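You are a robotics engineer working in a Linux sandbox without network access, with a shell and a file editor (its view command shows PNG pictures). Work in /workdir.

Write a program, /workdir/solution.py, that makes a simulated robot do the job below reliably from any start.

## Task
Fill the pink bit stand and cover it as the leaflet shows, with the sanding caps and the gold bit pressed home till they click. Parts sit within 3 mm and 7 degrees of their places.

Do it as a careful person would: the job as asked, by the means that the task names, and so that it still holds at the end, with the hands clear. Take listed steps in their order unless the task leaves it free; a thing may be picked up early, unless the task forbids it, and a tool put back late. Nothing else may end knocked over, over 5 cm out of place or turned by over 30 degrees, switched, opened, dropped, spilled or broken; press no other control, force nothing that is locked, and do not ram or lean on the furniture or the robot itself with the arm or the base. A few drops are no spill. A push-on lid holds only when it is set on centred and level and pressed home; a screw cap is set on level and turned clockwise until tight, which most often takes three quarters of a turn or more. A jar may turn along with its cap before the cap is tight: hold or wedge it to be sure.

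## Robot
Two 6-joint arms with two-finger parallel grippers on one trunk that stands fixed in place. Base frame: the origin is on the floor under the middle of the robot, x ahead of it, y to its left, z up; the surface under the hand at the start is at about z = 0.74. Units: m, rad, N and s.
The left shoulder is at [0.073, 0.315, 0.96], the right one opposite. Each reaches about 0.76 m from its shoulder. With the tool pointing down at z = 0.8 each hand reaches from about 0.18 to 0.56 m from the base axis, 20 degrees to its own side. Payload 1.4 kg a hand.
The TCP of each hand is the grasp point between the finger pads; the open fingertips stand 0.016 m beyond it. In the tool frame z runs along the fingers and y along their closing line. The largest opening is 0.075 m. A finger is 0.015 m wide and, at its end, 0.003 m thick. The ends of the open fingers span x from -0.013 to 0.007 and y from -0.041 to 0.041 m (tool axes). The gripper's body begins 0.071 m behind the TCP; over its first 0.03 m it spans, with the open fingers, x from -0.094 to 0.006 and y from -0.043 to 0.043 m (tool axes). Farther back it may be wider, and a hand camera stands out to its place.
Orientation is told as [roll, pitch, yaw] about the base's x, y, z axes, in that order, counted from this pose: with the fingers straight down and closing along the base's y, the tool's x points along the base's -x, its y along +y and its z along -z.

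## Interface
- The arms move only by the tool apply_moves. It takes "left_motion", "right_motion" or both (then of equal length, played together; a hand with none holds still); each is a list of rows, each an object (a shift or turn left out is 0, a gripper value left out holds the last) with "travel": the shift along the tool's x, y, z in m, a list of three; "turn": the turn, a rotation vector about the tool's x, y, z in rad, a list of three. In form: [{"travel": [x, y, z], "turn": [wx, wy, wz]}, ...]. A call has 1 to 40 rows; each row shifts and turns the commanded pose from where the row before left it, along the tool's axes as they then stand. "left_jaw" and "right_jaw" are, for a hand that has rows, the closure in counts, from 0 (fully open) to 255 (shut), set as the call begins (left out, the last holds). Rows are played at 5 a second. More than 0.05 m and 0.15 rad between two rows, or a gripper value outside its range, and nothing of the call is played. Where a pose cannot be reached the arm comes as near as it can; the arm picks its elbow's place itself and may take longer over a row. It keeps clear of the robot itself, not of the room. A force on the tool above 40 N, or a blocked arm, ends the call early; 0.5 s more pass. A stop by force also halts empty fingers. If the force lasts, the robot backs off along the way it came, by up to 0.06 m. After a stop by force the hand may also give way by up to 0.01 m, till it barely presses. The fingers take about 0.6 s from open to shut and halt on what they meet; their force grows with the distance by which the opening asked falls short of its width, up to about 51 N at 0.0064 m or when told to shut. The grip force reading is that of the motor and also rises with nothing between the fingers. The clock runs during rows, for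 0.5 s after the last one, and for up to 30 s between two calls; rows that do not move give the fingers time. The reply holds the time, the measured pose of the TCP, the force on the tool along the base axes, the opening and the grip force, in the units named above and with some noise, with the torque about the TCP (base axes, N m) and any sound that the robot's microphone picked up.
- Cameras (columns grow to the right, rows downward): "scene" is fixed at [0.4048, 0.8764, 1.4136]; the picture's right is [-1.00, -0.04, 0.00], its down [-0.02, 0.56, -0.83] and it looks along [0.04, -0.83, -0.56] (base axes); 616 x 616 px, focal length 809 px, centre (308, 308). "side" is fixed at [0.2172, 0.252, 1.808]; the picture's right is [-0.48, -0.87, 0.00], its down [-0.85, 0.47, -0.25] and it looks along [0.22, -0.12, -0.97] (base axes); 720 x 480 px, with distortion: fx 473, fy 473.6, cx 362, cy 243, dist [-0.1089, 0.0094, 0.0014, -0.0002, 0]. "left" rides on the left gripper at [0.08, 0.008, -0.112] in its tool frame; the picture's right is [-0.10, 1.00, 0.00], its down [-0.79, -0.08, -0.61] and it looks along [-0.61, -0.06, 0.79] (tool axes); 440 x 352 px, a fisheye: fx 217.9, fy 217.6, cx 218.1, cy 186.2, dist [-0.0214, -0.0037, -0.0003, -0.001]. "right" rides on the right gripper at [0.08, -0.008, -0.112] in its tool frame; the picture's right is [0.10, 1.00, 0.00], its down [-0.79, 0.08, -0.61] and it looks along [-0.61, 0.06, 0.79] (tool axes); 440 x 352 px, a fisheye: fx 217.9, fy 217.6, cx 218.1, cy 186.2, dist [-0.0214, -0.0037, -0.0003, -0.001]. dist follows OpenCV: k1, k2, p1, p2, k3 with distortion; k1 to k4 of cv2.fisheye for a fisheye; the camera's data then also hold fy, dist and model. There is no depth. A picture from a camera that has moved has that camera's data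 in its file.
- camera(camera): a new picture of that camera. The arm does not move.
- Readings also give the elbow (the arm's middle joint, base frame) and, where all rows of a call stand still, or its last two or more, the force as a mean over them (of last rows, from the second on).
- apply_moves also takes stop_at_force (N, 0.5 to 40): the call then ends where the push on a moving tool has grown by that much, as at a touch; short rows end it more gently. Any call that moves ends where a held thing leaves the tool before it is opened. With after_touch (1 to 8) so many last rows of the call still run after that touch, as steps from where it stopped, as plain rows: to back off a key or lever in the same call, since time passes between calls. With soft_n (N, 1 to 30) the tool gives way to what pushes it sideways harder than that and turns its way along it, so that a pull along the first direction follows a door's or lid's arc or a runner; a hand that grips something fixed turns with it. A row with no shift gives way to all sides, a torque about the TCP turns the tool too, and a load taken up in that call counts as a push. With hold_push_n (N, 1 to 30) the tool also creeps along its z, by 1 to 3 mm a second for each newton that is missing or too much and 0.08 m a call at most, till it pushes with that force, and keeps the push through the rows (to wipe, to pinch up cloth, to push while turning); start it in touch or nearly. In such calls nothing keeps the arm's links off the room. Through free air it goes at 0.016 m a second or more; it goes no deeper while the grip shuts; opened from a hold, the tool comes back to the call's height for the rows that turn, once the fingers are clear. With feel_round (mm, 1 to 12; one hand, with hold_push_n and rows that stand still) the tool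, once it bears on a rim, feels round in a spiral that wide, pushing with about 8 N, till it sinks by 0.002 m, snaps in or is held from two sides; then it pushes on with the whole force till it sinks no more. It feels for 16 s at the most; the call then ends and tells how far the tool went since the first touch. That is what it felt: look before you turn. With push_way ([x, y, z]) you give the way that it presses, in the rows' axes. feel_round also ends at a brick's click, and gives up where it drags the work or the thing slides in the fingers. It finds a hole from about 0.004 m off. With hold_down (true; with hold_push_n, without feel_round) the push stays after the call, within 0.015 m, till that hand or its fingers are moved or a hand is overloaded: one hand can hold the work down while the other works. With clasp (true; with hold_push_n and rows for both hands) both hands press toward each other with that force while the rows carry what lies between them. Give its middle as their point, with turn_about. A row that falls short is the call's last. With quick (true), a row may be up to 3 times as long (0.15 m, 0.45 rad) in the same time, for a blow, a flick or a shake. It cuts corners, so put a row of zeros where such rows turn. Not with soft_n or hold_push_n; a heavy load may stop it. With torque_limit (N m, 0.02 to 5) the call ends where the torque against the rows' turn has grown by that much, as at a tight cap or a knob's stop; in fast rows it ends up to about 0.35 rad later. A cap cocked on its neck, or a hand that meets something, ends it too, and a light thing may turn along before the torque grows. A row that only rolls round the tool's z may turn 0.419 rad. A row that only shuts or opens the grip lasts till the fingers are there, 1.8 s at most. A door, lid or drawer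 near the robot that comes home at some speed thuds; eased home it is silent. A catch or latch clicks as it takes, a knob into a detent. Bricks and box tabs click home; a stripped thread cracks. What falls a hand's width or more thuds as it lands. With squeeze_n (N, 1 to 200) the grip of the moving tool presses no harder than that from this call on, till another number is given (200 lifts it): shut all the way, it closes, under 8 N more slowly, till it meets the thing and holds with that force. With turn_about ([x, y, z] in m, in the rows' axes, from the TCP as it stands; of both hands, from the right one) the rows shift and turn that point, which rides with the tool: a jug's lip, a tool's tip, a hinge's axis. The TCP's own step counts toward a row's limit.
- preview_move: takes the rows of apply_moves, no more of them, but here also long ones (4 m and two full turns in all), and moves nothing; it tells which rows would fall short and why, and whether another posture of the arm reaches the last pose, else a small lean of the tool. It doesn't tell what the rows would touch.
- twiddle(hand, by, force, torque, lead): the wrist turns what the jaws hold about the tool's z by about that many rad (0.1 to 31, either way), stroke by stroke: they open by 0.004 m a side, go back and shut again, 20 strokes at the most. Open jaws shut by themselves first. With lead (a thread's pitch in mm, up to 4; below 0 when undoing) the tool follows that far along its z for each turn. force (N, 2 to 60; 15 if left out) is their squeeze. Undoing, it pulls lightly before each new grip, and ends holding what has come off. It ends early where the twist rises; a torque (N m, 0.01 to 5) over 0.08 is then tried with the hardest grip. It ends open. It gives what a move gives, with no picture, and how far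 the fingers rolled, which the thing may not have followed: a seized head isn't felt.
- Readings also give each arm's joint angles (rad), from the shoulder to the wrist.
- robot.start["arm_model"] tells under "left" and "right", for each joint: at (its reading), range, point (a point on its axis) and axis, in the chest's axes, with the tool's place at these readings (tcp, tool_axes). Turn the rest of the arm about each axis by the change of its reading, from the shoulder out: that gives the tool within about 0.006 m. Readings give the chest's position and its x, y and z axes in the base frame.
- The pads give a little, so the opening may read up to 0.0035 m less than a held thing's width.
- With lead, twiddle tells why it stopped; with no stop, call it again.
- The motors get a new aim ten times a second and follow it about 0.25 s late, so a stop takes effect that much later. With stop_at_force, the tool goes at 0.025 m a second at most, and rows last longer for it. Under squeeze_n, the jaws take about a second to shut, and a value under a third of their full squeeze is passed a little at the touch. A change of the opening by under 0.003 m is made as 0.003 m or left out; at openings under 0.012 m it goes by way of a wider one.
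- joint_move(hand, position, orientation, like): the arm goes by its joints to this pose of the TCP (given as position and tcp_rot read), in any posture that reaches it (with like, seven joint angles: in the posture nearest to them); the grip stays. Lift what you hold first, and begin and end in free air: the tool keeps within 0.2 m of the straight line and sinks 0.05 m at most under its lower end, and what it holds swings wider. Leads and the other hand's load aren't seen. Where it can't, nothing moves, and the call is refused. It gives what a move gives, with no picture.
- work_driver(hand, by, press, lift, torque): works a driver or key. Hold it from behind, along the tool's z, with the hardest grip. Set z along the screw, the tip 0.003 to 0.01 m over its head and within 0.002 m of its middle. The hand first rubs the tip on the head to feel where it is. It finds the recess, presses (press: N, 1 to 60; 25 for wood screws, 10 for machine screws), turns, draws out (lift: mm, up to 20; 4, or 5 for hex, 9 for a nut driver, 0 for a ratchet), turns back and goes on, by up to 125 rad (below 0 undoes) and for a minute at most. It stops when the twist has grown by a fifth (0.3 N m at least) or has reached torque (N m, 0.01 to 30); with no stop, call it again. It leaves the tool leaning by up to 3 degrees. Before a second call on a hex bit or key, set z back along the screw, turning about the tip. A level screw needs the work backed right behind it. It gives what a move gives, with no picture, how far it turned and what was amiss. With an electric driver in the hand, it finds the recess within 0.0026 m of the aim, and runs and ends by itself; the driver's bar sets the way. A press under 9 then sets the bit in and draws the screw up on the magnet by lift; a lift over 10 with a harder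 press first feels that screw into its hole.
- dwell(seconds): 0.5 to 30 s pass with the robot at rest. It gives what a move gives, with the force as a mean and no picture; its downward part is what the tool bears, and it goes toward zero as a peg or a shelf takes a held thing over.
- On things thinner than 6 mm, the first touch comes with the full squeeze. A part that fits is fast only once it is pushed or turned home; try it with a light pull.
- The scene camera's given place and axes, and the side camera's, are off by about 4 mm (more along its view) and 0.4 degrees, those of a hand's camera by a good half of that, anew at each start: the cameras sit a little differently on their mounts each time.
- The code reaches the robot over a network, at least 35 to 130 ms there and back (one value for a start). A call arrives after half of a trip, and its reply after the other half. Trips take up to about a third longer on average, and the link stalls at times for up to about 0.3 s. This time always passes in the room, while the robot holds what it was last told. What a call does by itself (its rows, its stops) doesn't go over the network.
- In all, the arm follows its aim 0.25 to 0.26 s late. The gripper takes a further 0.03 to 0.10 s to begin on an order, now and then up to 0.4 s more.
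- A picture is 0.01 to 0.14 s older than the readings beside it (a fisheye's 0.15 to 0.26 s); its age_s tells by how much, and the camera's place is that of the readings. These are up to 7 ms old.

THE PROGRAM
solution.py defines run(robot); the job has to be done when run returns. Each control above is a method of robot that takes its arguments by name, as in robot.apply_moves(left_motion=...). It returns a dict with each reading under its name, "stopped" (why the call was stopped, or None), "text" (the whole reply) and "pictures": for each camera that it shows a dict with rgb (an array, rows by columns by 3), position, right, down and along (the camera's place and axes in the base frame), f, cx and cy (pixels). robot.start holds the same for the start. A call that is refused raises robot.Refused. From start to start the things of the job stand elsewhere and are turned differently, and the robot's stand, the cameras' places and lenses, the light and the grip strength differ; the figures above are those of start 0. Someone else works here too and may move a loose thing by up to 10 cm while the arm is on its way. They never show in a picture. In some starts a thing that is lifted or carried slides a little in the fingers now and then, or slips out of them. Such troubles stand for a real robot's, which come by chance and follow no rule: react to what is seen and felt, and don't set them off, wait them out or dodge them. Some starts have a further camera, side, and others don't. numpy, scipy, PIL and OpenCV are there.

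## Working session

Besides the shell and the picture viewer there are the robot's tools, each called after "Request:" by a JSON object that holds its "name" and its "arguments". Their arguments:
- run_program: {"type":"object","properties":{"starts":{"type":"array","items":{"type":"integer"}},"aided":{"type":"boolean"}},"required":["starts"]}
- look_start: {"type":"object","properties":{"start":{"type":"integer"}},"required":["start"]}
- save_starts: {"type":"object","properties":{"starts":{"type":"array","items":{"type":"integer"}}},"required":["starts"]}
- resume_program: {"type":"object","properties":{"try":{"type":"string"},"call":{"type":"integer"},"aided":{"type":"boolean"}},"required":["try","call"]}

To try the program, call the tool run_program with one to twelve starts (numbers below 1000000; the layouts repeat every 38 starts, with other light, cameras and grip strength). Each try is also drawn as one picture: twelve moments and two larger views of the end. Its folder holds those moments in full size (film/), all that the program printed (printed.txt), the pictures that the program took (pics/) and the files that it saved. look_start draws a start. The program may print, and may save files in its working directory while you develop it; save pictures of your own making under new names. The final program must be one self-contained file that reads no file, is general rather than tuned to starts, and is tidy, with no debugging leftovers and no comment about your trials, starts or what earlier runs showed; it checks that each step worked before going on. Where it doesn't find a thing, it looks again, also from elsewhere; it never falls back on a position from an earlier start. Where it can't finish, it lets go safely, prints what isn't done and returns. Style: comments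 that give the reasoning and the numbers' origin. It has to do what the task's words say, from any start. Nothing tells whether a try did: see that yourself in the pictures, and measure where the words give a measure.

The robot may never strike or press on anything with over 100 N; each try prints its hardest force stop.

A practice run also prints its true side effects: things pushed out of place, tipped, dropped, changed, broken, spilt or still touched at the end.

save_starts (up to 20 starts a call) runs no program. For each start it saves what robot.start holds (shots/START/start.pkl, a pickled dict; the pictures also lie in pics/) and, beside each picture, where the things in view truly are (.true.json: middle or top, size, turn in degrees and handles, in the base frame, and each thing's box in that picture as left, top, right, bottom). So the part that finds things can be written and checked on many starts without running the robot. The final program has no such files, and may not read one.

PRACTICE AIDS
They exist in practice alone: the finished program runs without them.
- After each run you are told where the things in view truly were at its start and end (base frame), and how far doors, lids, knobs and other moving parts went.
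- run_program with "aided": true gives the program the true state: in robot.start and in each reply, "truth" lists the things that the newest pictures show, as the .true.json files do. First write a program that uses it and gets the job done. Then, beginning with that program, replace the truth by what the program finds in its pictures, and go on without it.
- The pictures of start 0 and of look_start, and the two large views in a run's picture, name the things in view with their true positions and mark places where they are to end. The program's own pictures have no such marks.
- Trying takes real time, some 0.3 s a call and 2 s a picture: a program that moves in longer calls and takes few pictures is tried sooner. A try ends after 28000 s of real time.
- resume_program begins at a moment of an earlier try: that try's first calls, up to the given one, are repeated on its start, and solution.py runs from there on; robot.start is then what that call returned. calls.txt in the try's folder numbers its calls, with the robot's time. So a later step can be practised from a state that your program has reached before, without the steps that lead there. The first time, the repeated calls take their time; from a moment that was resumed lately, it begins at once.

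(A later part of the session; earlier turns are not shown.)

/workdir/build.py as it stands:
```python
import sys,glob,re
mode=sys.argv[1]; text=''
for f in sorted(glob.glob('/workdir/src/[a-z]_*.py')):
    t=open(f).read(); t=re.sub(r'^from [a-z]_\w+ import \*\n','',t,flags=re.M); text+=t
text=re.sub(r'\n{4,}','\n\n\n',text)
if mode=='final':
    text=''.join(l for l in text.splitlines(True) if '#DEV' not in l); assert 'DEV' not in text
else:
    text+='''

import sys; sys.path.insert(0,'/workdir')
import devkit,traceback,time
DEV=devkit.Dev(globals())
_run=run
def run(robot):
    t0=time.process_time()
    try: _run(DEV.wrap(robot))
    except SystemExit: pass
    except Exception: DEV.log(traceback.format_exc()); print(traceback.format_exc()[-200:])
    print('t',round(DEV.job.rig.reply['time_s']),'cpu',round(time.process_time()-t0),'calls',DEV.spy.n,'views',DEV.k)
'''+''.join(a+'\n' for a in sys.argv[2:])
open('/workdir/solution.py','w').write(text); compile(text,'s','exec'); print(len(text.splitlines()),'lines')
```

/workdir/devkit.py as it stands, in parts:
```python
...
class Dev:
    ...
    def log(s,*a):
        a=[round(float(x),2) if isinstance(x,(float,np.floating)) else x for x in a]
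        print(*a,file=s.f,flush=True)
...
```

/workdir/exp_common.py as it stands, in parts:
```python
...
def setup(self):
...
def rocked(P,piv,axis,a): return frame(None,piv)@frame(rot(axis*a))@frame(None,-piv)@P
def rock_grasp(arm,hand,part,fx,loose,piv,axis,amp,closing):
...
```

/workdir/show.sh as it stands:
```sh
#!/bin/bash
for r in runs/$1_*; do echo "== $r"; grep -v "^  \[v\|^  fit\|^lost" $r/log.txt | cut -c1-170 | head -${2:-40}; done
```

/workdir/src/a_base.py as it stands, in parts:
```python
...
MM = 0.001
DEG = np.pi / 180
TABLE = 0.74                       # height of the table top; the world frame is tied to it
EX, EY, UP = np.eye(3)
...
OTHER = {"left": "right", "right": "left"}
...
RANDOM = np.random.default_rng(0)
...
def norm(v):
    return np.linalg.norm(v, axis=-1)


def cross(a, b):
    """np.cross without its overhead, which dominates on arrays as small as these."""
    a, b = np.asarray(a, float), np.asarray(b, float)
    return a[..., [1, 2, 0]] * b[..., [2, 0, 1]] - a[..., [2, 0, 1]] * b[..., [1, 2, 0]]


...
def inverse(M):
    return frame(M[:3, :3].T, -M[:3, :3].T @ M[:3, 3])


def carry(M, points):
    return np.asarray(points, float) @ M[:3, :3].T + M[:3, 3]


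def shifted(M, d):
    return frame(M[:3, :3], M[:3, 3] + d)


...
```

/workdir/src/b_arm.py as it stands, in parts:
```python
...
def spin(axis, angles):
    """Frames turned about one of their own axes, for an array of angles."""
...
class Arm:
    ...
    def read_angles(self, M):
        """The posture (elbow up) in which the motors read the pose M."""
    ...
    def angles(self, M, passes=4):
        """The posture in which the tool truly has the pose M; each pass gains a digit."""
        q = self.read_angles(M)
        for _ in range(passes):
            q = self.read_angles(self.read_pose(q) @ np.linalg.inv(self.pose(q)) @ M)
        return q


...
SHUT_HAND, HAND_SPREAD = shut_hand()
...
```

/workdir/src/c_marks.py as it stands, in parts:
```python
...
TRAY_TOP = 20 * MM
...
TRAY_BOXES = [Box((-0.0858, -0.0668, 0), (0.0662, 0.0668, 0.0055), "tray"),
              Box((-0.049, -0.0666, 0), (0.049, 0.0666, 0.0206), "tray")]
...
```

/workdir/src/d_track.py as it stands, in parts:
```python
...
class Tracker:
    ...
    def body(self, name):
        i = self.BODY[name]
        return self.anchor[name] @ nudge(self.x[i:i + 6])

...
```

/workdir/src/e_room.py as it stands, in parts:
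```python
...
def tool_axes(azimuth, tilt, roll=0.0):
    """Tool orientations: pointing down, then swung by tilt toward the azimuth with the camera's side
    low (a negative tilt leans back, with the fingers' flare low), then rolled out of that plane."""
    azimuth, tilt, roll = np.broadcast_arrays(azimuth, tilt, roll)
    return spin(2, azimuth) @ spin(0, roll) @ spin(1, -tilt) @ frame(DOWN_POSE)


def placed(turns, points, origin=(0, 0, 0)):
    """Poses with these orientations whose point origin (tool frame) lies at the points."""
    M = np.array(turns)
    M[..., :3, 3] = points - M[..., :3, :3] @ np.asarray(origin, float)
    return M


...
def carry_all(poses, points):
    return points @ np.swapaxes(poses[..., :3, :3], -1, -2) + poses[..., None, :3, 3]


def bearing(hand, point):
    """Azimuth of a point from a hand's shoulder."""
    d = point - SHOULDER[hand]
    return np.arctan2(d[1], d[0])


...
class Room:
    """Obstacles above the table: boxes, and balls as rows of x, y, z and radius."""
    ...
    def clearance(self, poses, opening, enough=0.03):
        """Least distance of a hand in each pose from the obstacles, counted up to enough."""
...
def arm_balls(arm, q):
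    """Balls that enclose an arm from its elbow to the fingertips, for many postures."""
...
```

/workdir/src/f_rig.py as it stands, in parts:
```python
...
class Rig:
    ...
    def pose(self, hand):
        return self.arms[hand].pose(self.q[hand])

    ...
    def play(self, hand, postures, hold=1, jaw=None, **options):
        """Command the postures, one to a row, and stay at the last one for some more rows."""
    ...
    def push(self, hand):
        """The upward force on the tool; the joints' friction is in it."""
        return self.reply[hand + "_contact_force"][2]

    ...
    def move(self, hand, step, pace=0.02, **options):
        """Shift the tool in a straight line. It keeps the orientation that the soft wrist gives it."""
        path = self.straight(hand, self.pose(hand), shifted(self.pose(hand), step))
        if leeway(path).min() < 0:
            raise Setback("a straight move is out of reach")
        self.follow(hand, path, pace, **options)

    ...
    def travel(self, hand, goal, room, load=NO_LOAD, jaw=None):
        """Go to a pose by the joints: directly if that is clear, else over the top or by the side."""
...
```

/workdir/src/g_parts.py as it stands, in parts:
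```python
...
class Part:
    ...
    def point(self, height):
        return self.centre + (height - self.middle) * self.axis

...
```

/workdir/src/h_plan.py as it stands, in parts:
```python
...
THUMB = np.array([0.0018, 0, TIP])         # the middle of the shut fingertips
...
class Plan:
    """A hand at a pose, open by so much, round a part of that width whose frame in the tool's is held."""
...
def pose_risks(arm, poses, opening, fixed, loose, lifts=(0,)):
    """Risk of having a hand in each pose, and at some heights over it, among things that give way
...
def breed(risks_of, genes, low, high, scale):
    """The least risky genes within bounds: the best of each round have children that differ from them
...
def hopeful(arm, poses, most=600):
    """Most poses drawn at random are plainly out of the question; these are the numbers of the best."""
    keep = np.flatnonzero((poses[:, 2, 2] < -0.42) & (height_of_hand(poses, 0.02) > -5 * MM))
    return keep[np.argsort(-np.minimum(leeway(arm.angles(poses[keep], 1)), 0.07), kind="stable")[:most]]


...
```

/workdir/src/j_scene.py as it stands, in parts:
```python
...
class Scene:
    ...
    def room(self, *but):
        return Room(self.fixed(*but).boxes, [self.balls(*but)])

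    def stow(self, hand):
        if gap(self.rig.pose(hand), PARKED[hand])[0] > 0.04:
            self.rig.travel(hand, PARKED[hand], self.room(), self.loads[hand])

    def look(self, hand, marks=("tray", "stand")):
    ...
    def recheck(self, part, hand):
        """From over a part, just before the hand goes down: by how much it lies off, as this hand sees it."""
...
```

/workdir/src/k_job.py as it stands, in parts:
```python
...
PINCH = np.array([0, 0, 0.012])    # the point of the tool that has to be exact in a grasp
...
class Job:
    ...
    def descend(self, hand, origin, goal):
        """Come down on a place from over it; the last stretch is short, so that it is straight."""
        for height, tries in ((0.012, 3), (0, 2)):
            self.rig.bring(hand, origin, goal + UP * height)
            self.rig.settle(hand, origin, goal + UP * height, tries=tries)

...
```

```bash
cd /workdir && cat >> exp_common.py <<'EOF'
def far_pin(arm,hand,tray,part,fixed,loose,others):
    base, block = TRAY_BOXES
    bit = carry(inverse(tray), part.centre)[:2]
    def poses_of(genes):
        x, y, azimuth, tilt, roll = genes.T
        poses = placed(tool_axes(azimuth, tilt) @ spin(2, roll), carry(tray, np.c_[x, y, 0 * x]), THUMB)
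        poses[:, 2, 3] += TRAY_TOP + 4 * MM - (carry_all(poses, SHUT_HAND[:12])[..., 2].min(1) - TABLE)
        return poses
    def risks_of(genes):
        poses, away = poses_of(genes), genes[:, :2] - bit
        return (pose_risks(arm, poses, 0, fixed, loose, (0, 0.008, 0.02, 0.04)) + 0.6*np.exp(-norm(away)/0.03)
                + 0.05 * genes[:, 3] ** 2 + 10 * (0.03 - others.clearance(poses, 0, 0.03)))
    ahead = bearing(hand, part.centre)
    low = np.r_[block.low[:2] + 11 * MM, ahead - 1.2, 0, -2]
    high = np.r_[block.high[:2] - 11 * MM, ahead + 1.2, 62 * DEG, 2]
    genes = RANDOM.uniform(low, high, (6000, 5))
    genes = genes[hopeful(arm, poses_of(genes))]
    risk, best = breed(risks_of, genes, low, high, np.array([8 * MM, 8 * MM, 0.15, 0.08, 0.2]))
    return Plan(risk, hand, poses_of(best)[0], 0)
def do_pin(self,pin,force):
    rig,scene=self.rig,self.scene; other=pin.hand
    scene.stow(OTHER[other]); rig.travel(other,shifted(pin.pose,UP*0.04),scene.room(),jaw=0); scene.look(other)
    self.descend(other,THUMB,carry(pin.pose,THUMB)); spot=carry(rig.pose(other),THUMB); f0=rig.push(other)
    for k in range(14):
        drift=(carry(rig.pose(other),THUMB)-spot)*(1,1,0); rig.move(other,-0.9*drift-UP*0.005)
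        if rig.push(other)>force: break
    DEV.log('pinned',f0,rig.push(other),k,(carry(rig.pose(other),THUMB)-spot)/MM)
EOF
cat > exp_f.py <<'EOF'
def work(self):
    rig,scene=self.rig,self.scene; hand='left'; arm=rig.arms[hand]; k=DEV.start//38
    part,way,state=setup(self)
    if k==1: way=cross(UP,way)
    axis=cross(UP,way); amp=0.35; ph=0.028 if k==1 else 0.012; piv=part.point(ph)
    fixed,loose=scene.fixed(),scene.loose(part)
    plan=rock_grasp(arm,hand,part,fixed,loose,piv,axis,amp,way)
    others=Room([],[arm_balls(arm,arm.angles(rocked(plan.pose,piv,axis,a))) for a in (-amp,0,amp)])
    pin=far_pin(rig.arms['right'],'right',self.tracker.body('tray'),part,fixed,scene.loose(),others)
    DEV.plan('take',part,plan); DEV.log('closing.axis',plan.pose[:3,1]@axis,'pin',pin.risk,(carry(pin.pose,THUMB)-part.centre)/MM,pin.pose[:3,2])
    do_pin(self,pin,11)
    rig.travel(hand, shifted(plan.pose, UP * 0.034), scene.room(), jaw=plan.opening)
    shift=scene.recheck(part,hand); self.descend(hand,PINCH,carry(plan.pose,PINCH)+shift)
    rig.play(hand, [], hold=8, jaw=0, squeeze_n=200)
    s=state('grasped')
    def rock(n):
        q=rig.q[hand]; M=rig.pose(hand); off=arm.read_angles(rig.aim[hand])-q; p=carry(M@plan.held,UP*ph)
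        a=np.concatenate([np.interp(np.arange(1,21),[0,5,15,20],[0,amp,-amp,0])]*n)
        rig.play(hand,[arm.angles(rocked(M,p,axis,x))+off for x in a],hold=1)
    try:
        if k<2:
            q=rig.q[hand]; M=rig.pose(hand); off=arm.read_angles(rig.aim[hand])-q; p=carry(M@plan.held,UP*ph)
            for a0,a1 in ((0,amp),(amp,-amp),(-amp,0)):
                rig.play(hand,[arm.angles(rocked(M,p,axis,x))+off for x in np.linspace(a0,a1,int(abs(a1-a0)/0.08)+1)[1:]],hold=1); s=state('tilt %.1f'%a1)
        for i in range(11):
            for j in range(4):
                if s[1][2]>=2 or s[3]>=2 or rig.push(hand)<-6: break
                rig.move(hand,UP*0.003,0.004); s=state('  lift')
                if s[0][2]>18: raise SystemExit
            if k<2: rock(2)
            else: rig.play(hand,[],hold=39)
            s=state('rock')
    except Setback as e: DEV.log('SETBACK',e); state('end')
    raise SystemExit
Job.work=work
EOF
python build.py dev "$(cat exp_common.py exp_f.py)"
```

```text
2792 lines
```

Request:
{"name": "run_program", "arguments": {"starts": [5,43,81], "aided": true}}

```text
start 5: the program ran to its end; ended at 188 s after 87 calls; force stops 0; side effects: none; picture: runs/036_start5/film.png
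truly, at the start (base frame, m): bit stand middle [0.48, -0.067, 0.765], turned 172.0 degrees; orange polisher middle [0.436, 0.275, 0.746], turned -111.0 degrees; blue polisher middle [0.449, 0.117, 0.746], turned 63.0 degrees; green polisher middle [0.557, 0.134, 0.752], turned -159.0 degrees; yellow polisher middle [0.557, 0.177, 0.747], turned 60.0 degrees; pink polisher middle [0.522, 0.142, 0.769], turned -90.0 degrees; white polisher middle [0.458, 0.238, 0.767], turned -90.0 degrees; small mandrel middle [0.522, 0.174, 0.765], turned -90.0 degrees; medium mandrel middle [0.458, 0.206, 0.767], turned -90.0 degrees; large mandrel middle [0.578, 0.249, 0.748], turned -177.0 degrees; purple brush bit middle [0.499, 0.197, 0.767], turned 27.0 degrees; red felt bit middle [0.405, 0.129, 0.747], turned -38.0 degrees; drill handpiece middle [0.569, -0.23, 0.799], turned -76.0 degrees; clear dust cover middle [0.464, -0.332, 0.782], turned 96.0 degrees; small sanding cap middle [0.479, 0.114, 0.745], turned -118.0 degrees; medium sanding cap middle [0.422, 0.23, 0.755], turned -90.0 degrees
truly, at the end (base frame, m): bit stand middle [0.48, -0.067, 0.765], turned 172.0 degrees; orange polisher middle [0.44, 0.288, 0.746], turned 70.0 degrees; blue polisher middle [0.448, 0.115, 0.746], turned 74.0 degrees; green polisher middle [0.515, 0.118, 0.752], turned -156.0 degrees; yellow polisher middle [0.57, 0.185, 0.746], turned 0.0 degrees; pink polisher middle [0.482, 0.141, 0.769], turned -88.0 degrees; white polisher middle [0.456, 0.254, 0.767], turned -88.0 degrees; small mandrel middle [0.494, 0.172, 0.766], turned -88.0 degrees; medium mandrel middle [0.444, 0.224, 0.768], turned -88.0 degrees; large mandrel middle [0.578, 0.249, 0.748], turned -177.0 degrees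; purple brush bit middle [0.48, 0.202, 0.768], turned 4.0 degrees; red felt bit middle [0.371, 0.125, 0.746], turned -163.0 degrees; drill handpiece middle [0.569, -0.23, 0.799], turned -76.0 degrees; clear dust cover middle [0.464, -0.332, 0.782], turned 96.0 degrees; small sanding cap middle [0.479, 0.114, 0.745], turned -118.0 degrees; medium sanding cap middle [0.423, 0.277, 0.755], turned -137.0 degrees
t 188 cpu 20 calls 87 views 21

start 43: the program ran to its end; ended at 269 s after 120 calls; force stops 0; side effects: bit brush is still touched; bit cap large is still touched; picture: runs/036_start43/film.png
truly, at the start (base frame, m): bit stand middle [0.48, -0.067, 0.765], turned 172.0 degrees; orange polisher middle [0.436, 0.275, 0.746], turned -111.0 degrees; blue polisher middle [0.449, 0.117, 0.746], turned 63.0 degrees; green polisher middle [0.557, 0.134, 0.752], turned -159.0 degrees; yellow polisher middle [0.557, 0.177, 0.747], turned 60.0 degrees; pink polisher middle [0.522, 0.142, 0.769], turned -90.0 degrees; white polisher middle [0.458, 0.238, 0.767], turned -90.0 degrees; small mandrel middle [0.522, 0.174, 0.765], turned -90.0 degrees; medium mandrel middle [0.458, 0.206, 0.767], turned -90.0 degrees; large mandrel middle [0.578, 0.249, 0.748], turned -177.0 degrees; purple brush bit middle [0.499, 0.197, 0.767], turned 27.0 degrees; red felt bit middle [0.405, 0.129, 0.747], turned -38.0 degrees; drill handpiece middle [0.569, -0.23, 0.799], turned -76.0 degrees; clear dust cover middle [0.464, -0.332, 0.782], turned 96.0 degrees; small sanding cap middle [0.479, 0.114, 0.745], turned -118.0 degrees; medium sanding cap middle [0.422, 0.23, 0.755], turned -90.0 degrees
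truly, at the end (base frame, m): bit stand middle [0.48, -0.067, 0.765], turned 172.0 degrees; orange polisher middle [0.436, 0.275, 0.746], turned -111.0 degrees; blue polisher middle [0.45, 0.09, 0.746], turned -84.0 degrees; green polisher middle [0.586, 0.155, 0.746], turned -159.0 degrees; yellow polisher middle [0.576, 0.193, 0.746], turned 38.0 degrees; pink polisher middle [0.537, 0.143, 0.769], turned -58.0 degrees; white polisher middle [0.458, 0.228, 0.767], turned -58.0 degrees; small mandrel middle [0.531, 0.175, 0.766], turned -103.0 degrees; medium mandrel middle [0.463, 0.197, 0.768], turned -58.0 degrees; large mandrel middle [0.578, 0.249, 0.748], turned -177.0 degrees; purple brush bit middle [0.5, 0.195, 0.784], turned 31.0 degrees; red felt bit middle [0.398, 0.137, 0.746], turned -19.0 degrees; drill handpiece middle [0.569, -0.23, 0.799], turned -76.0 degrees; clear dust cover middle [0.464, -0.332, 0.782], turned 96.0 degrees; small sanding cap middle [0.498, 0.055, 0.745], turned -19.0 degrees; medium sanding cap middle [0.382, 0.208, 0.747], turned -73.0 degrees
t 269 cpu 20 calls 120 views 21

start 81: the program ran to its end; ended at 255 s after 99 calls; force stops 0; side effects: bit rack is still touched; bit brush is still touched; picture: runs/036_start81/film.png
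truly, at the start (base frame, m): bit stand middle [0.48, -0.067, 0.765], turned 172.0 degrees; orange polisher middle [0.436, 0.275, 0.746], turned -111.0 degrees; blue polisher middle [0.449, 0.117, 0.746], turned 63.0 degrees; green polisher middle [0.557, 0.134, 0.752], turned -159.0 degrees; yellow polisher middle [0.557, 0.177, 0.747], turned 60.0 degrees; pink polisher middle [0.522, 0.142, 0.769], turned -90.0 degrees; white polisher middle [0.458, 0.238, 0.767], turned -90.0 degrees; small mandrel middle [0.522, 0.174, 0.765], turned -90.0 degrees; medium mandrel middle [0.458, 0.206, 0.767], turned -90.0 degrees; large mandrel middle [0.578, 0.249, 0.748], turned -177.0 degrees; purple brush bit middle [0.499, 0.197, 0.767], turned 27.0 degrees; red felt bit middle [0.405, 0.129, 0.747], turned -38.0 degrees; drill handpiece middle [0.569, -0.23, 0.799], turned -76.0 degrees; clear dust cover middle [0.464, -0.332, 0.782], turned 96.0 degrees; small sanding cap middle [0.479, 0.114, 0.745], turned -118.0 degrees; medium sanding cap middle [0.422, 0.23, 0.755], turned -90.0 degrees
truly, at the end (base frame, m): bit stand middle [0.48, -0.067, 0.765], turned 172.0 degrees; orange polisher middle [0.436, 0.275, 0.746], turned -111.0 degrees; blue polisher middle [0.449, 0.117, 0.746], turned 63.0 degrees; green polisher middle [0.556, 0.136, 0.752], turned -158.0 degrees; yellow polisher middle [0.557, 0.178, 0.747], turned 54.0 degrees; pink polisher middle [0.521, 0.143, 0.77], turned -89.0 degrees; white polisher middle [0.455, 0.239, 0.768], turned -89.0 degrees; small mandrel middle [0.52, 0.175, 0.766], turned -89.0 degrees; medium mandrel middle [0.456, 0.207, 0.768], turned -89.0 degrees; large mandrel middle [0.578, 0.249, 0.748], turned -177.0 degrees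; purple brush bit middle [0.497, 0.199, 0.772], turned 24.0 degrees; red felt bit middle [0.404, 0.129, 0.747], turned -38.0 degrees; drill handpiece middle [0.569, -0.23, 0.799], turned -76.0 degrees; clear dust cover middle [0.464, -0.332, 0.782], turned 96.0 degrees; small sanding cap middle [0.479, 0.114, 0.745], turned -118.0 degrees; medium sanding cap middle [0.42, 0.23, 0.756], turned -89.0 degrees
t 255 cpu 18 calls 99 views 21
```

```bash
cd /workdir; ./show.sh 036
```

```text
== runs/036_start43
to hole [-9.4  9.3] way [-0.7  0.7 -0. ]
take purple left risk 0.03 slant 16 w 12.0 open 22 z [0.19, -0.19, -0.96] foot [ 9.1  0.  38.2] h [27.5]
closing.axis -0.01 pin 0.14 [-47.  -62.7 -14.6] [ 0.8  0.5 -0.5]
pinned -2.5 13.3 10 [  1.    1.1 -10. ]
recheck 0.75 1.0 [ 0.4 -0.   0. ] ['tray', 'stand']
grasped t 156 hand dz 0.0 F [0.4, 0.9, 0.4] op 10.6 bit [0, 1, 1] 0 23 ref [1, 0, 0] 0 -90
tilt 0.3 t 157 hand dz -0.3 F [4.9, 0.9, -0.9] op 13.4 bit [2, -2, 2] 2 26 ref [2, -3, 2] 2 -91
tilt -0.3 t 160 hand dz -3.6 F [-7.0, -3.1, 0.5] op 13.4 bit [2, 4, 1] 1 26 ref [3, 2, 1] 3 -91
tilt 0.0 t 161 hand dz -3.1 F [7.7, -1.2, 0.0] op 10.2 bit [2, 3, 1] 0 27 ref [3, 2, 1] 3 -91
rock t 171 hand dz -0.4 F [4.0, 1.0, -2.6] op 10.6 bit [10, 7, 5] 1 29 ref [12, 7, 4] 1 -87
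rock t 180 hand dz -2.0 F [0.5, 0.6, -2.2] op 10.6 bit [-2, 4, 3] 4 36 ref [5, 12, 0] 0 -75
  lift t 181 hand dz -0.6 F [1.4, -0.5, -4.4] op 10.6 bit [-3, 4, 3] 3 36 ref [5, 12, 0] 0 -75
  lift t 182 hand dz 1.8 F [1.0, -0.7, -4.4] op 10.6 bit [-3, 5, 3] 2 36 ref [5, 12, 1] 0 -76
  lift t 183 hand dz 4.8 F [-4.0, -1.3, -6.8] op 10.6 bit [-3, 5, 4] 2 35 ref [5, 13, 2] 1 -76
rock t 192 hand dz 5.3 F [3.3, -0.5, -3.4] op 10.6 bit [-2, 4, 5] 3 36 ref [5, 12, 1] 0 -94
  lift t 194 hand dz 7.9 F [0.3, 0.2, -5.1] op 10.6 bit [-2, 4, 7] 1 35 ref [7, 12, 2] 2 -94
rock t 203 hand dz 8.3 F [3.3, -1.0, -5.8] op 10.6 bit [-1, 5, 9] 4 36 ref [6, 13, 2] 3 -94
rock t 212 hand dz 7.7 F [3.7, 0.0, -2.9] op 10.6 bit [0, 3, 10] 3 36 ref [7, 11, 1] 4 -94
rock t 222 hand dz 8.4 F [5.3, -0.1, -4.5] op 10.6 bit [1, 4, 12] 2 36 ref [10, 11, 2] 2 -94
rock t 231 hand dz 8.5 F [3.7, -0.9, -2.9] op 10.6 bit [1, 4, 12] 3 33 ref [11, 9, 1] 3 -97
rock t 240 hand dz 11.4 F [3.4, -1.1, 0.5] op 10.6 bit [1, -1, 16] 5 31 ref [9, 1, 1] 3 -103
rock t 250 hand dz 11.3 F [2.4, -0.4, 1.1] op 10.6 bit [0, -3, 16] 5 31 ref [9, 1, 1] 3 -103
rock t 259 hand dz 11.5 F [4.4, -1.6, 1.0] op 10.6 bit [2, -1, 16] 5 31 ref [9, 1, 1] 3 -103
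rock t 269 hand dz 11.6 F [-0.1, -0.6, -0.6] op 10.6 bit [1, -2, 17] 5 31 ref [9, 1, 1] 3 -103
== runs/036_start5
to hole [-9.6  9.6] way [-0.7  0.7 -0. ]
take purple left risk 0.06 slant 25 w 12.0 open 22 z [0.33, 0.27, -0.91] foot [14.4  0.  37.8] h [28.6]
closing.axis -0.11 pin 0.29 [-35.6 -62.4 -14.4] [ 0.   0.9 -0.5]
pinned 1.7 11.4 7 [  0.1   1.3 -10.2]
recheck 0.62 1.0 [-0.4 -0.   0. ] ['tray']
grasped t 149 hand dz 0.0 F [-1.0, 1.1, 0.8] op 10.5 bit [0, 0, 1] 0 21 ref [0, 0, 0] 0 -90
tilt 0.3 t 151 hand dz -2.4 F [4.1, -1.8, -0.6] op 10.9 bit [-4, 5, 0] 16 19 ref [-1, 3, 0] 0 -88
tilt -0.3 t 154 hand dz 3.3 F [7.5, -1.8, 6.3] op 11.2 bit [2, -1, 8] 14 20 ref [1, 0, 6] 8 -90
tilt 0.0 t 155 hand dz -3.6 F [4.5, -0.4, -4.6] op 10.9 bit [-8, 8, 0] 6 23 ref [-7, 11, 0] 0 -84
  lift t 156 hand dz -2.6 F [2.1, -0.5, -8.6] op 10.5 bit [-10, 8, 1] 4 24 ref [-7, 11, 1] 0 -83
rock t 166 hand dz 1.3 F [2.2, -0.3, -0.8] op 10.5 bit [-8, 10, 4] 5 24 ref [-7, 15, 6] 5 -76
rock t 176 hand dz 0.6 F [3.3, -1.2, -2.9] op 10.7 bit [-8, 0, 3] 1 17 ref [-13, -3, 4] 3 -78
rock t 185 hand dz 1.4 F [2.6, -0.7, -2.7] op 10.5 bit [-11, 1, 2] 1 15 ref [-16, -3, 2] 1 -79
   << 86 ['stopped in row 7 (left hand): the held thing left the tool; the commanded pose is now the measured one'] stopped in row 7 (left hand): the held thing left the 
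SETBACK the left arm stopped: stopped in row 7 (left hand): the held thing left the tool; the commanded pose is now the measured one
end t 188 hand dz 5.5 F [0.3, 1.1, -0.9] op 0.1 bit [-19, 5, 1] 2 5 ref [-28, -2, 1] 3 -88
== runs/036_start81
to hole [-9.7  9.7] way [-0.7  0.7 -0. ]
take purple left risk 0.06 slant 25 w 12.0 open 22 z [0.33, 0.26, -0.91] foot [14.4 -0.  37.7] h [28.5]
closing.axis -0.13 pin 0.26 [-25.3 -62.2 -14.6] [-0.1  0.9 -0.5]
pinned 1.7 12.3 6 [-0.6  0.5 -9.5]
recheck 0.67 1.0 [-1.2 -0.   0. ] ['tray']
grasped t 156 hand dz 0.0 F [-2.9, 0.7, 1.0] op 10.4 bit [0, 0, 1] 0 24 ref [0, 0, 0] 0 -90
  lift t 158 hand dz 0.6 F [2.9, -1.7, -2.8] op 10.4 bit [0, 0, 1] 0 24 ref [0, 0, 0] 0 -90
  lift t 159 hand dz 1.2 F [-2.4, 1.0, -7.4] op 10.4 bit [0, 0, 1] 0 24 ref [0, 0, 1] 0 -90
rock t 167 hand dz 1.4 F [-1.3, -0.6, -6.4] op 10.4 bit [0, 0, 1] 0 24 ref [0, 0, 0] 0 -90
rock t 176 hand dz 1.6 F [0.2, -0.1, -4.3] op 10.4 bit [-1, 1, 1] 0 24 ref [0, 0, 0] 0 -90
  lift t 177 hand dz 2.6 F [1.7, -0.9, -10.0] op 10.4 bit [-1, 1, 2] 0 24 ref [-1, 1, 1] 0 -90
rock t 186 hand dz 2.9 F [2.2, -0.6, -8.3] op 10.4 bit [-1, 1, 2] 0 24 ref [-1, 1, 1] 0 -90
rock t 194 hand dz 3.2 F [1.6, -0.3, -8.3] op 10.4 bit [-1, 1, 2] 0 24 ref [-1, 1, 1] 0 -90
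rock t 203 hand dz 3.5 F [1.8, -0.7, -7.8] op 10.4 bit [-1, 1, 3] 0 24 ref [-1, 1, 1] 0 -90
rock t 211 hand dz 4.1 F [2.3, -0.8, -6.7] op 10.4 bit [-2, 1, 3] 0 24 ref [-1, 1, 1] 0 -90
rock t 220 hand dz 4.3 F [1.7, 0.1, -6.3] op 10.4 bit [-2, 1, 3] 0 24 ref [-1, 1, 0] 0 -90
rock t 228 hand dz 4.6 F [1.5, -1.1, -5.6] op 10.4 bit [-2, 1, 4] 0 24 ref [-1, 1, 0] 0 -90
  lift t 230 hand dz 5.2 F [4.3, -2.1, -8.9] op 10.4 bit [-2, 1, 4] 0 24 ref [-1, 1, 1] 0 -89
rock t 238 hand dz 5.5 F [3.3, -0.1, -8.7] op 10.4 bit [-2, 1, 5] 0 24 ref [-2, 1, 1] 0 -89
rock t 247 hand dz 6.0 F [2.5, -0.7, -7.4] op 10.4 bit [-2, 2, 5] 0 24 ref [-2, 1, 1] 0 -89
rock t 255 hand dz 6.3 F [2.1, -0.8, -6.9] op 10.4 bit [-2, 2, 5] 0 24 ref [-2, 1, 1] 0 -89
```

```bash
cd /workdir && cat src/d_track.py; sed -n 110,312p src/c_marks.py
```

```text
from c_marks import *


# ---------------------------------------------------------------- calibration on the job
# The motors' readings miss the fingertips by more than a hole is wide, and differently in each
# posture. So every picture of a hand is matched to the stand, the tray and the hand's own fingers,
# and one Kalman filter learns from that where the landmarks are and how each arm is truly built.

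SLACK = 1.2e-3                     # rad of play in each joint ...
SLACK_TRAVEL = 0.15                # ... which is new after the joint has turned this far
LANDMARKS = {"tray": (tray_edges, tray_guesses), "stand": (stand_edges, stand_guesses),
             "plate": (plate_edges, plate_guesses), "cover": (cover_edges, cover_guesses)}
ON_TABLE = np.array([0, 0, 0.3 * MM, 2e-3, 2e-3, 0])      # a landmark lies flat, but for this
PROPPED = np.array([0, 0, 3 * MM, 0.06, 0.03, 0])         # the cover need not
IN_HAND = np.array([3 * MM, 3 * MM, 3 * MM, 0.03, 0.03, 0.03])      # how well a hand knows what it holds
SHOVED = np.array([0.01, 0.01, 0, 0, 0, 0.08])            # how well a footprint gives its place
TOUCHED = SHOVED / 30                                     # how far a landmark may go when it is touched


class Match:
    """A body fitted to its edges in a view whose pose is given in the body's frame, within a spread."""

    def __init__(self, view, edges, spread):
        uv, normal = edges.in_picture(view)
        seen = view.shows(uv)
        J = pixel_slopes(view, edges.point[seen], normal[seen])
        doubt = np.sqrt(np.percentile(np.sum(J @ spread * J, 1), 90))          # in pixels
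        first = np.zeros(6)
        if doubt > 1.5:
            shift, _ = best_shift(view, edges, int(min(3.5 * doubt, 40)))
            first = np.linalg.solve(np.linalg.inv(spread) + J.T @ J / 4, J.T @ normal[seen] @ shift / 4)
        motion, self.spread, agreeing = register(view, edges, spread, first, np.clip(2 * doubt, 4, 9))
        self.seen = inverse(view.pose) @ motion                               # its frame in the camera's
        # 22 is the 0.1 % point of chi-square with six degrees of freedom. In a wide search a mere
        # corner of a body fits in many places.
        self.likely = twist(motion) @ np.linalg.solve(spread, twist(motion)) < 22 and (doubt < 6 or seen.mean() > 0.55)
        # Long edges agree however far a body has slid along them, so its x and y are counted apart.
        telling = (1 - edges.tangent[:, :2] ** 2) * view.shows(view.project(carry(motion, edges.point)))[:, None]
        self.support = np.min(agreeing @ telling)
        self.share = np.min((agreeing @ telling + 1) / (telling.sum(0) + 3))


class Tracker:
    ARM = {"left": 0, "right": 54}        # 48 errors of the build, then the 6 joints' play
    BODY = {name: 108 + 6 * k for k, name in enumerate(LANDMARKS)}

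    def __init__(self):
        self.arms = {hand: Arm(hand) for hand in HANDS}
        self.anchor = {}                  # for each landmark found, the frame its motion counts from
        # The sizes are those that the robot's description gives: millimetres and some degrees.
        build = np.tile([3 * MM] * 3 + [0.015] * 3, (8, 1))
        build[0] = 0.02
        build[range(6), 3 + np.array(JOINT_AXES)] = 0.05
        build[7] = [2.2 * MM] * 3 + [4e-3] * 3
        self.build = build.ravel()
        arm = np.r_[self.build, [SLACK] * 6]
        self.P = np.diag(np.r_[arm, arm, np.zeros(6 * len(LANDMARKS))] ** 2)
        self.x = np.zeros(len(self.P))

    def body(self, name):
        i = self.BODY[name]
        return self.anchor[name] @ nudge(self.x[i:i + 6])

    def camera(self, hand, q):
        return self.arms[hand].pose(q) @ self.arms[hand].true_mount

    def apply(self, step):
        self.x += step
        for hand, i in self.ARM.items():
            errors = self.x[i:i + 48].reshape(8, 6).copy()
            errors[range(6), 3 + np.array(JOINT_AXES)] += self.x[i + 48:i + 54]
            self.arms[hand].set_errors(errors)

    def joints_turned(self, hand, turns):
        at = self.ARM[hand] + 48 + np.arange(6)
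        kept = np.exp(-np.abs(turns) / SLACK_TRAVEL)
        self.P[at] *= kept[:, None]
        self.P[:, at] *= kept
        self.P[at, at] += (1 - kept ** 2) * SLACK ** 2
        self.x[at] *= kept
        self.apply(0)

    def loosen(self, name, spread):
        at = self.BODY[name] + np.arange(6)
        self.P[at, at] += np.square(spread)

    def slopes(self, hand, q, name):
        """A landmark's frame (for None: the hand's own), and how it seems to move for the hand's
        camera with each unknown."""
        arm, i = self.arms[hand], self.ARM[hand]
        frames = arm.chain(q, arm.true_links)
        frames.append(frames[-1] @ arm.true_mount)
        M = self.body(name) if name else frames[6]
        G = np.zeros((6, len(self.x)))
        into = -np.kron(np.eye(2), M[:3, :3].T)
        for k in range(8) if name else [7]:
            G[:, i + 6 * k:i + 6 * k + 6] = into @ twist_slopes(frames[k], M[:3, 3])
        G[:, i + 48:i + 54] = G[:, i + 6 * np.arange(6) + 3 + np.array(JOINT_AXES)]
        if name:
            G[:, self.BODY[name]:self.BODY[name] + 6] = np.eye(6)
        return M, G

    def prominence(self, view, name):
        """How large a known landmark shows in a picture."""
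        if name not in self.anchor:
            return 0
        local = view.seen_from(self.body(name))
        points = LANDMARKS[name][0](local.eye).point
        return np.mean(local.shows(local.project(points)) * local.scale(points))

    def match(self, view, hand, q, name):
        """Fit a landmark or the fingers; None if too little of it is in the picture."""
        M, G = self.slopes(hand, q, name)
        view.pose = self.camera(hand, q)
        local = view.seen_from(M)
        edges = LANDMARKS[name][0](local.eye) if name else finger_edges()
        if local.shows(local.project(edges.point)).sum() >= 25:
            return Match(local, edges, G @ self.P @ G.T)

    def learn(self, hand, q, name, match):
        """Move all unknowns so that the body lies before the camera as it was fitted."""
        for _ in range(2):
            M, G = self.slopes(hand, q, name)
            S = G @ self.P @ G.T
            gain = np.linalg.solve(S, G @ self.P).T
            self.apply(gain @ twist(inverse(M) @ self.camera(hand, q) @ match.seen))
        self.P -= gain @ (S - match.spread) @ gain.T
        self.P = (self.P + self.P.T) / 2

    def place(self, name, M, spread=None):
        """Start a landmark afresh at a guessed place."""
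        at = self.BODY[name] + np.arange(6)
        self.anchor[name] = M
        self.x[at], self.P[at], self.P[:, at] = 0, 0, 0
        self.loosen(name, SHOVED + (PROPPED if name == "cover" else ON_TABLE) if spread is None else spread)

    def explanations(self, view, hand, q, name):
        """Copies of the filter, in growing order of what they suppose has happened."""
        if name in self.anchor:
            yield [copy.deepcopy(self)]
            trial = copy.deepcopy(self)                  # the arm is off more than usual, or a nudge
            at = self.ARM[hand] + 48 + np.arange(6)
            trial.P[at, at] += (5 * SLACK) ** 2
            at = self.ARM[hand] + np.arange(48)
            trial.P[at, at] += (0.1 * self.build) ** 2
            trial.loosen(name, SHOVED / 4)
            yield [trial]
        view.pose = self.camera(hand, q)                 # not found yet, or carried off
        guesses = LANDMARKS[name][1](view)
        trials = [copy.deepcopy(self) for _ in guesses]
        for trial, M in zip(trials, guesses):
            trial.place(name, M)
        yield trials

    def follow(self, view, hand, q, name):
        """Learn from one landmark in one picture. Returns whether it showed."""
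        before = 0
        for trials in self.explanations(view, hand, q, name):
            fits = [(match, trial) for trial in trials if (match := trial.match(view, hand, q, name))]
            if not fits:
                break
            match, trial = max(fits, key=lambda fit: fit[0].support)
            afresh = not np.array_equal(trial.anchor[name], self.anchor.get(name))
            # In the right place some 0.5 to 0.85 of the edges agree, and in a wrong one under 0.4.
            enough = match.share > max(0.5, before + 0.2) and match.support > 14 if afresh else match.share > 0.42
            before = max(before, match.share * match.likely)
            if match.likely and enough:
                first = not self.anchor
                self.anchor, self.x, self.P = trial.anchor, trial.x, trial.P
                self.learn(hand, q, name, match)
                if first:
                    self.tie_world(name)
                return True
        return False

    def tie_world(self, name):
        """Let the world's frame be the first landmark's, so that what has been found stays put while
        the arms are still being learnt."""
        at = self.BODY[name] + np.array([0, 1, 5])
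        self.P -= self.P[:, at] @ np.linalg.solve(self.P[np.ix_(at, at)] + 1e-10 * np.eye(3), self.P[at])

    def see_fingers(self, view, hand, q):
        match = self.match(view, hand, q, None)
        if match and match.share > 0.55:
            self.learn(hand, q, None, match)
    edges = Edges.join(found)
    return edges.only(np.all([box.entry(eye, edges.point) > 1 for box in (CUP_BOX, STAND_BOXES[1])], 0))


def tray_edges(eye):
    holes = [ring_edges(hole, 2.7 * MM, -LIGHT, 6) for hole in TRAY_HOLES]
    return Edges.join(holes + [outline(TRAY_BOXES, eye, -tint(WOOD, TRAY_COLOUR))])


def plate_edges(eye):
    return outline([PLATE_BOX], eye, -tint(WOOD, TRAY_COLOUR), step=6 * MM)


def cover_edges(eye):
    """Both sides of each bar of the upper frame. The lower one hardly shows against the stand."""
    bars, corners = [], COVER_RIM * np.array([(1, 1, 1), (-1, 1, 1), (-1, -1, 1), (1, -1, 1)])
    for a, b in zip(corners, np.roll(corners, 1, 0)):
        p = a + np.linspace(0.06, 0.94, int(norm(b - a) / 0.006) + 2)[:, None] * (b - a)
        sideways = unit(cross(b - a, p - eye))
        half = 1.5 * MM * np.abs(sideways).sum(1, keepdims=True)       # a bar is 3 mm square
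        bars += [Edges(p + side * half * sideways, unit(b - a), side * sideways, PURPLE) for side in (-1, 1)]
    return Edges.join(bars)


def finger_edges():
    """Outline of the wide open fingers (tool frame), as the hand's own camera sees it. The corners
    (mm; y from the pad outward) are a mean over pictures with many different mounts."""
    inner = [(-8.5, 0, 10), (-15.5, 0.3, 4), (-22.7, 0.7, -4), (-29.2, 1, -12), (-37.4, 1.5, -22), (-46.7, 2, -33)]
    outer = [(6.2, 3.1, 12), (6.3, 4.6, 4), (6.3, 6, -4), (6.3, 7.3, -12), (6.4, 12.2, -24), (6.4, 18.8, -40)]
    tip = [(4.9, 0.6, 16.3), (4.9, 1, 16.3)]
    edges = []
    for side in (-1, 1):
        for corners, outward in ((inner, -EY), (outer, EY), (tip, UP)):
            p = (np.array(corners) * MM + EY * WIDE_OPEN / 2) * (1, side, 1)
            edges += [Edges(p[:-1] + t * np.diff(p, axis=0), unit(np.diff(p, axis=0)), outward * (1, side, 1), -LIGHT)
                      for t in (1 / 6, 1 / 2, 5 / 6)]
    return Edges(*Edges.join(edges).fields()[:4])        # one outline: all of it blurs alike


def edge_strengths(view, uv, normal, weight, offsets):
    """Fall of the weighted colour, per pixel, at offsets along the normals."""
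    along = np.stack([-normal[:, 1], normal[:, 0]], 1)
    step = offsets[1] - offsets[0]
    pad = int(np.ceil(2.4 / step))
    u = offsets[0] + step * np.arange(-pad, len(offsets) + pad)
    line = uv[:, None] + u[None, :, None] * normal[:, None]
    colours = sum(view.read(line + k * along[:, None]) for k in (-0.8, 0, 0.8)) / 3
    profile = np.einsum("nuc,nc->nu", colours, weight)
    x = step * np.arange(-pad, pad + 1)
    kernel = -x * np.exp(-x * x / (2 * 0.8 ** 2))
    kernel /= np.sum(-x * kernel)
    return np.lib.stride_tricks.sliding_window_view(profile, len(x), 1) @ kernel


def strongest(strength, offsets):
    """Place and height of each row's peak, and whether it lies inside the row."""
    i = strength.argmax(1)
    inside = (i > 0) & (i < len(offsets) - 1)
    i = np.clip(i, 1, len(offsets) - 2)
    a, b, c = (strength[np.arange(len(i)), i + k] for k in (-1, 0, 1))
    fine = np.clip(0.5 * (a - c) / np.minimum(a - 2 * b + c, -1e-6), -1, 1)
    return offsets[i] + fine * (offsets[1] - offsets[0]), b, inside


def find_edges(view, edges, reach):
    """Where the edges really show, within reach pixels: (which, pixel, normal, trust)."""
    uv, normal = edges.in_picture(view)
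    offsets = np.arange(-reach, reach + 0.1, 0.5)
    place, height, inside = strongest(edge_strengths(view, uv, normal, edges.weight, offsets), offsets)
    uv = uv + place[:, None] * normal
    ok = inside & (height > 1.5) & view.shows(uv + 2 * normal) & view.shows(uv - 2 * normal)
    return ok, uv[ok], normal[ok], np.minimum(height[ok] / 6, 1)


def pixel_slopes(view, points, normal):
    """Change of the pixel along each normal for each of the six small motions of the points' frame."""
    uv = view.project(points)
    g = np.stack([np.sum((view.project(points + 1e-4 * e) - uv) * normal, 1) / 1e-4 for e in np.eye(3)], 1)
    return np.hstack([g, cross(points, g)])


def best_shift(view, edges, reach):
    """The shift in the picture, up to reach pixels, that puts most of the edges on real ones, and
    its votes."""
    if "slopes" not in view.shared:
        soft = cv2.GaussianBlur(view.rgb, (0, 0), 1.3)
        view.shared["slopes"] = np.concatenate([cv2.Sobel(soft, -1, 1, 0), cv2.Sobel(soft, -1, 0, 1)], 2) / 8
    pad = 2 * reach
    slopes = cv2.copyMakeBorder(view.shared["slopes"] * view.free[..., None], *[pad] * 4, cv2.BORDER_CONSTANT)
    uv, normal = edges.in_picture(view)
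    weight = -(normal[:, :, None] * edges.weight[:, None, :]).reshape(-1, 6).astype(np.float32)
    votes = np.zeros((pad + 1, pad + 1), np.float32)
    for (u, v), w in zip(np.round(uv).astype(int) + reach, weight):
        patch = slopes[max(v, 0):v + pad + 1, max(u, 0):u + pad + 1]
        if patch.shape[:2] == votes.shape:
            votes += np.clip(patch @ w, -2, 4)
    return np.array(np.unravel_index(votes.argmax(), votes.shape)[::-1]) - reach, votes.max()


def register(view, edges, spread, first=np.zeros(6), reach=4):
    """Fit a body to its edges in one picture, whose pose is given in the body's frame. spread is the
    covariance of the body's six small motions, first a guess of them. Returns the motion, its new
    covariance and for each edge point how well it agrees, from 0 to 1."""
    # More unknowns take up what points have in common: blur and shadows move a whole edge by some
    # 0.5 px, and the errors of model and lens move the whole picture by some 0.15 px.
    groups = edges.group.max() + 1
    prior = np.diag(1 / np.array([1] * 6 + [0.15] * 2 + [0.5] * groups) ** 2)
    prior[:6, :6] = np.linalg.inv(spread)
    x = np.r_[first, np.zeros(2 + groups)]
    for width in (reach, max(reach / 2, 2.5), 2.5):
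        ok, uv, normal, trust = find_edges(view.seen_from(nudge(x[:6])), edges, width)
        points, member = edges.point[ok], np.eye(groups)[edges.group[ok]]
        for tolerance in np.geomspace(width / 2, max(width / 6, 0.8), 3):
            local = view.seen_from(nudge(x[:6]))
            J = np.hstack([pixel_slopes(local, points, normal), normal, member])
            miss = np.sum((uv - local.project(points)) * normal, 1)
            left = miss - J[:, 6:] @ x[6:]
            w = trust / (1 + (left / tolerance) ** 2) / (1 + (miss / (2 * tolerance)) ** 2) ** 2 / 0.6 ** 2
            H = prior + J.T @ (J * w[:, None])
            x += np.linalg.solve(H, J.T @ (w * left) - prior @ x)
    agreeing = np.zeros(len(ok))
    agreeing[ok] = trust * (np.abs(miss) < 1.2)
    return nudge(x[:6]), np.linalg.inv(H)[:6, :6], agreeing


def stand_likeness(c):
    """Of all large things only the stand has less green than both red and blue."""
    return (c[..., 2] > 0.97 * c[..., 1]) & (c[..., 0] > 1.15 * c[..., 1])


def tray_likeness(c):
    return (c[..., 2] > 1.05 * c[..., 0]) & (c[..., 1] > c[..., 0]) & (c[..., 1] < 130)


def filled(d):
    """Template of a footprint with a bare band round it, by the distance from its outline."""
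    return (d < 0) * 1.0 - 0.5 * ((d > 0.008) & (d < 0.02))


def find_shape(pictures, height, box, template, yaws, ys):
    """Best place for a box's outline in some (view, image of votes), taken to lie at a height:
    (score, frame)."""
    step = 4 * MM
    xs, ys = np.arange(0.15, 0.85, step), np.arange(*ys, step)
    votes, shown = np.zeros((2, len(xs), len(ys)), np.float32)
    for view, image in pictures:
        uv = view.project(grid(xs, ys, TABLE + height))
        votes += view.read(uv, image.astype(np.float32)) * view.shows(uv)
        shown += view.shows(uv)
    votes /= np.maximum(shown, 1)
    cells = grid(np.arange(-60, 61) * step, np.arange(-60, 61) * step, 0)
    prism = Box(box.low - UP, box.high + UP)
    best = (-np.inf, None)
    for yaw in yaws:
        kernel = template(prism.distance(cells @ rot(UP * yaw))).astype(np.float32)
        score = cv2.filter2D(votes, -1, kernel / np.abs(kernel).sum(), borderType=cv2.BORDER_CONSTANT)
        i, j = np.unravel_index(score.argmax(), score.shape)
        if score[i, j] > best[0]:
            best = score[i, j], flat_frame(xs[i], ys[j], yaw)
    return best


def stand_guesses(view):
    """The footprint alone does not tell which end has the cup, so both ways are offered."""
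    votes = 2.0 * stand_likeness(view.rgb) - 1
    score, M = find_shape([(view, votes)], 0.012, STAND_BOXES[0], filled, np.arange(0, 180, 3) * DEG, (-0.4, 0.35))
    middle = (STAND_BOXES[0].low[0] + STAND_BOXES[0].high[0]) / 2
    return [M, M @ frame(rot(UP * np.pi), (2 * middle, 0, 0))] if score > 0.3 else []


def tray_guesses(view):
    """The tray stands square to the table, on the robot's left; the like plate on the right is not it."""
    votes = 2.0 * tray_likeness(view.rgb) - 1
    score, M = find_shape([(view, votes)], 0.012, TRAY_BOXES[0], filled, np.arange(-12, 13, 3) * DEG, (-0.05, 0.5))
    return [M] if score > 0.3 else []


def plate_guesses(view):
    """Part of the plate is seen through the cover, which makes it redder but leaves it dark."""
    c = view.rgb
    votes = 2.0 * ((c[..., 2] > 0.95 * c[..., 0]) & (c[..., 1] < 130)) - 1
    score, M = find_shape([(view, votes)], 0.006, PLATE_BOX, filled, np.arange(-24, 25, 3) * DEG, (-0.6, 0.0))
    return [M] if score > 0.3 else []


def cover_guesses(view):
    """The upper frame is the brighter and more often in sight; the cover may lean on the plate's edge."""
    purple = cv2.GaussianBlur(view.rgb @ PURPLE.astype(np.float32), (0, 0), 1)
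    votes = np.clip(cv2.morphologyEx(purple, cv2.MORPH_TOPHAT, np.ones((7, 7))) / 10, 0, 1)
    score, M = find_shape([(view, cv2.GaussianBlur(votes, (0, 0), 1.5))], 0.062, COVER_BOX,
                          lambda d: (np.abs(d + MM) < 3 * MM) * 1.0, np.arange(0, 180, 3) * DEG, (-0.62, 0.35))
    return [shifted(M, UP * 4 * MM)] if score > 0.15 else []


def find_leaflet(views):
    """The leaflet, an A3 sheet, leans on a rest at the far side. It is found as the band of paper that
    begins at its lower edge; returns the frame there, or None."""
    def paper(c):
        return np.clip((c[..., 2] / (c[..., 0] + 1) - 0.75) / 0.08, -1, 1) * (c[..., 1] > 90)

    score, M = find_shape([(view, paper(view.rgb)) for view in views], 0, Box((0, -0.21, 0), (0.6, 0.21, 0)),
                          lambda d: -np.sign(d) * (np.abs(d) < 0.016), np.arange(-16, 17, 2) * DEG, (-0.55, 0.35))
    return M if score > 0.25 else None
```

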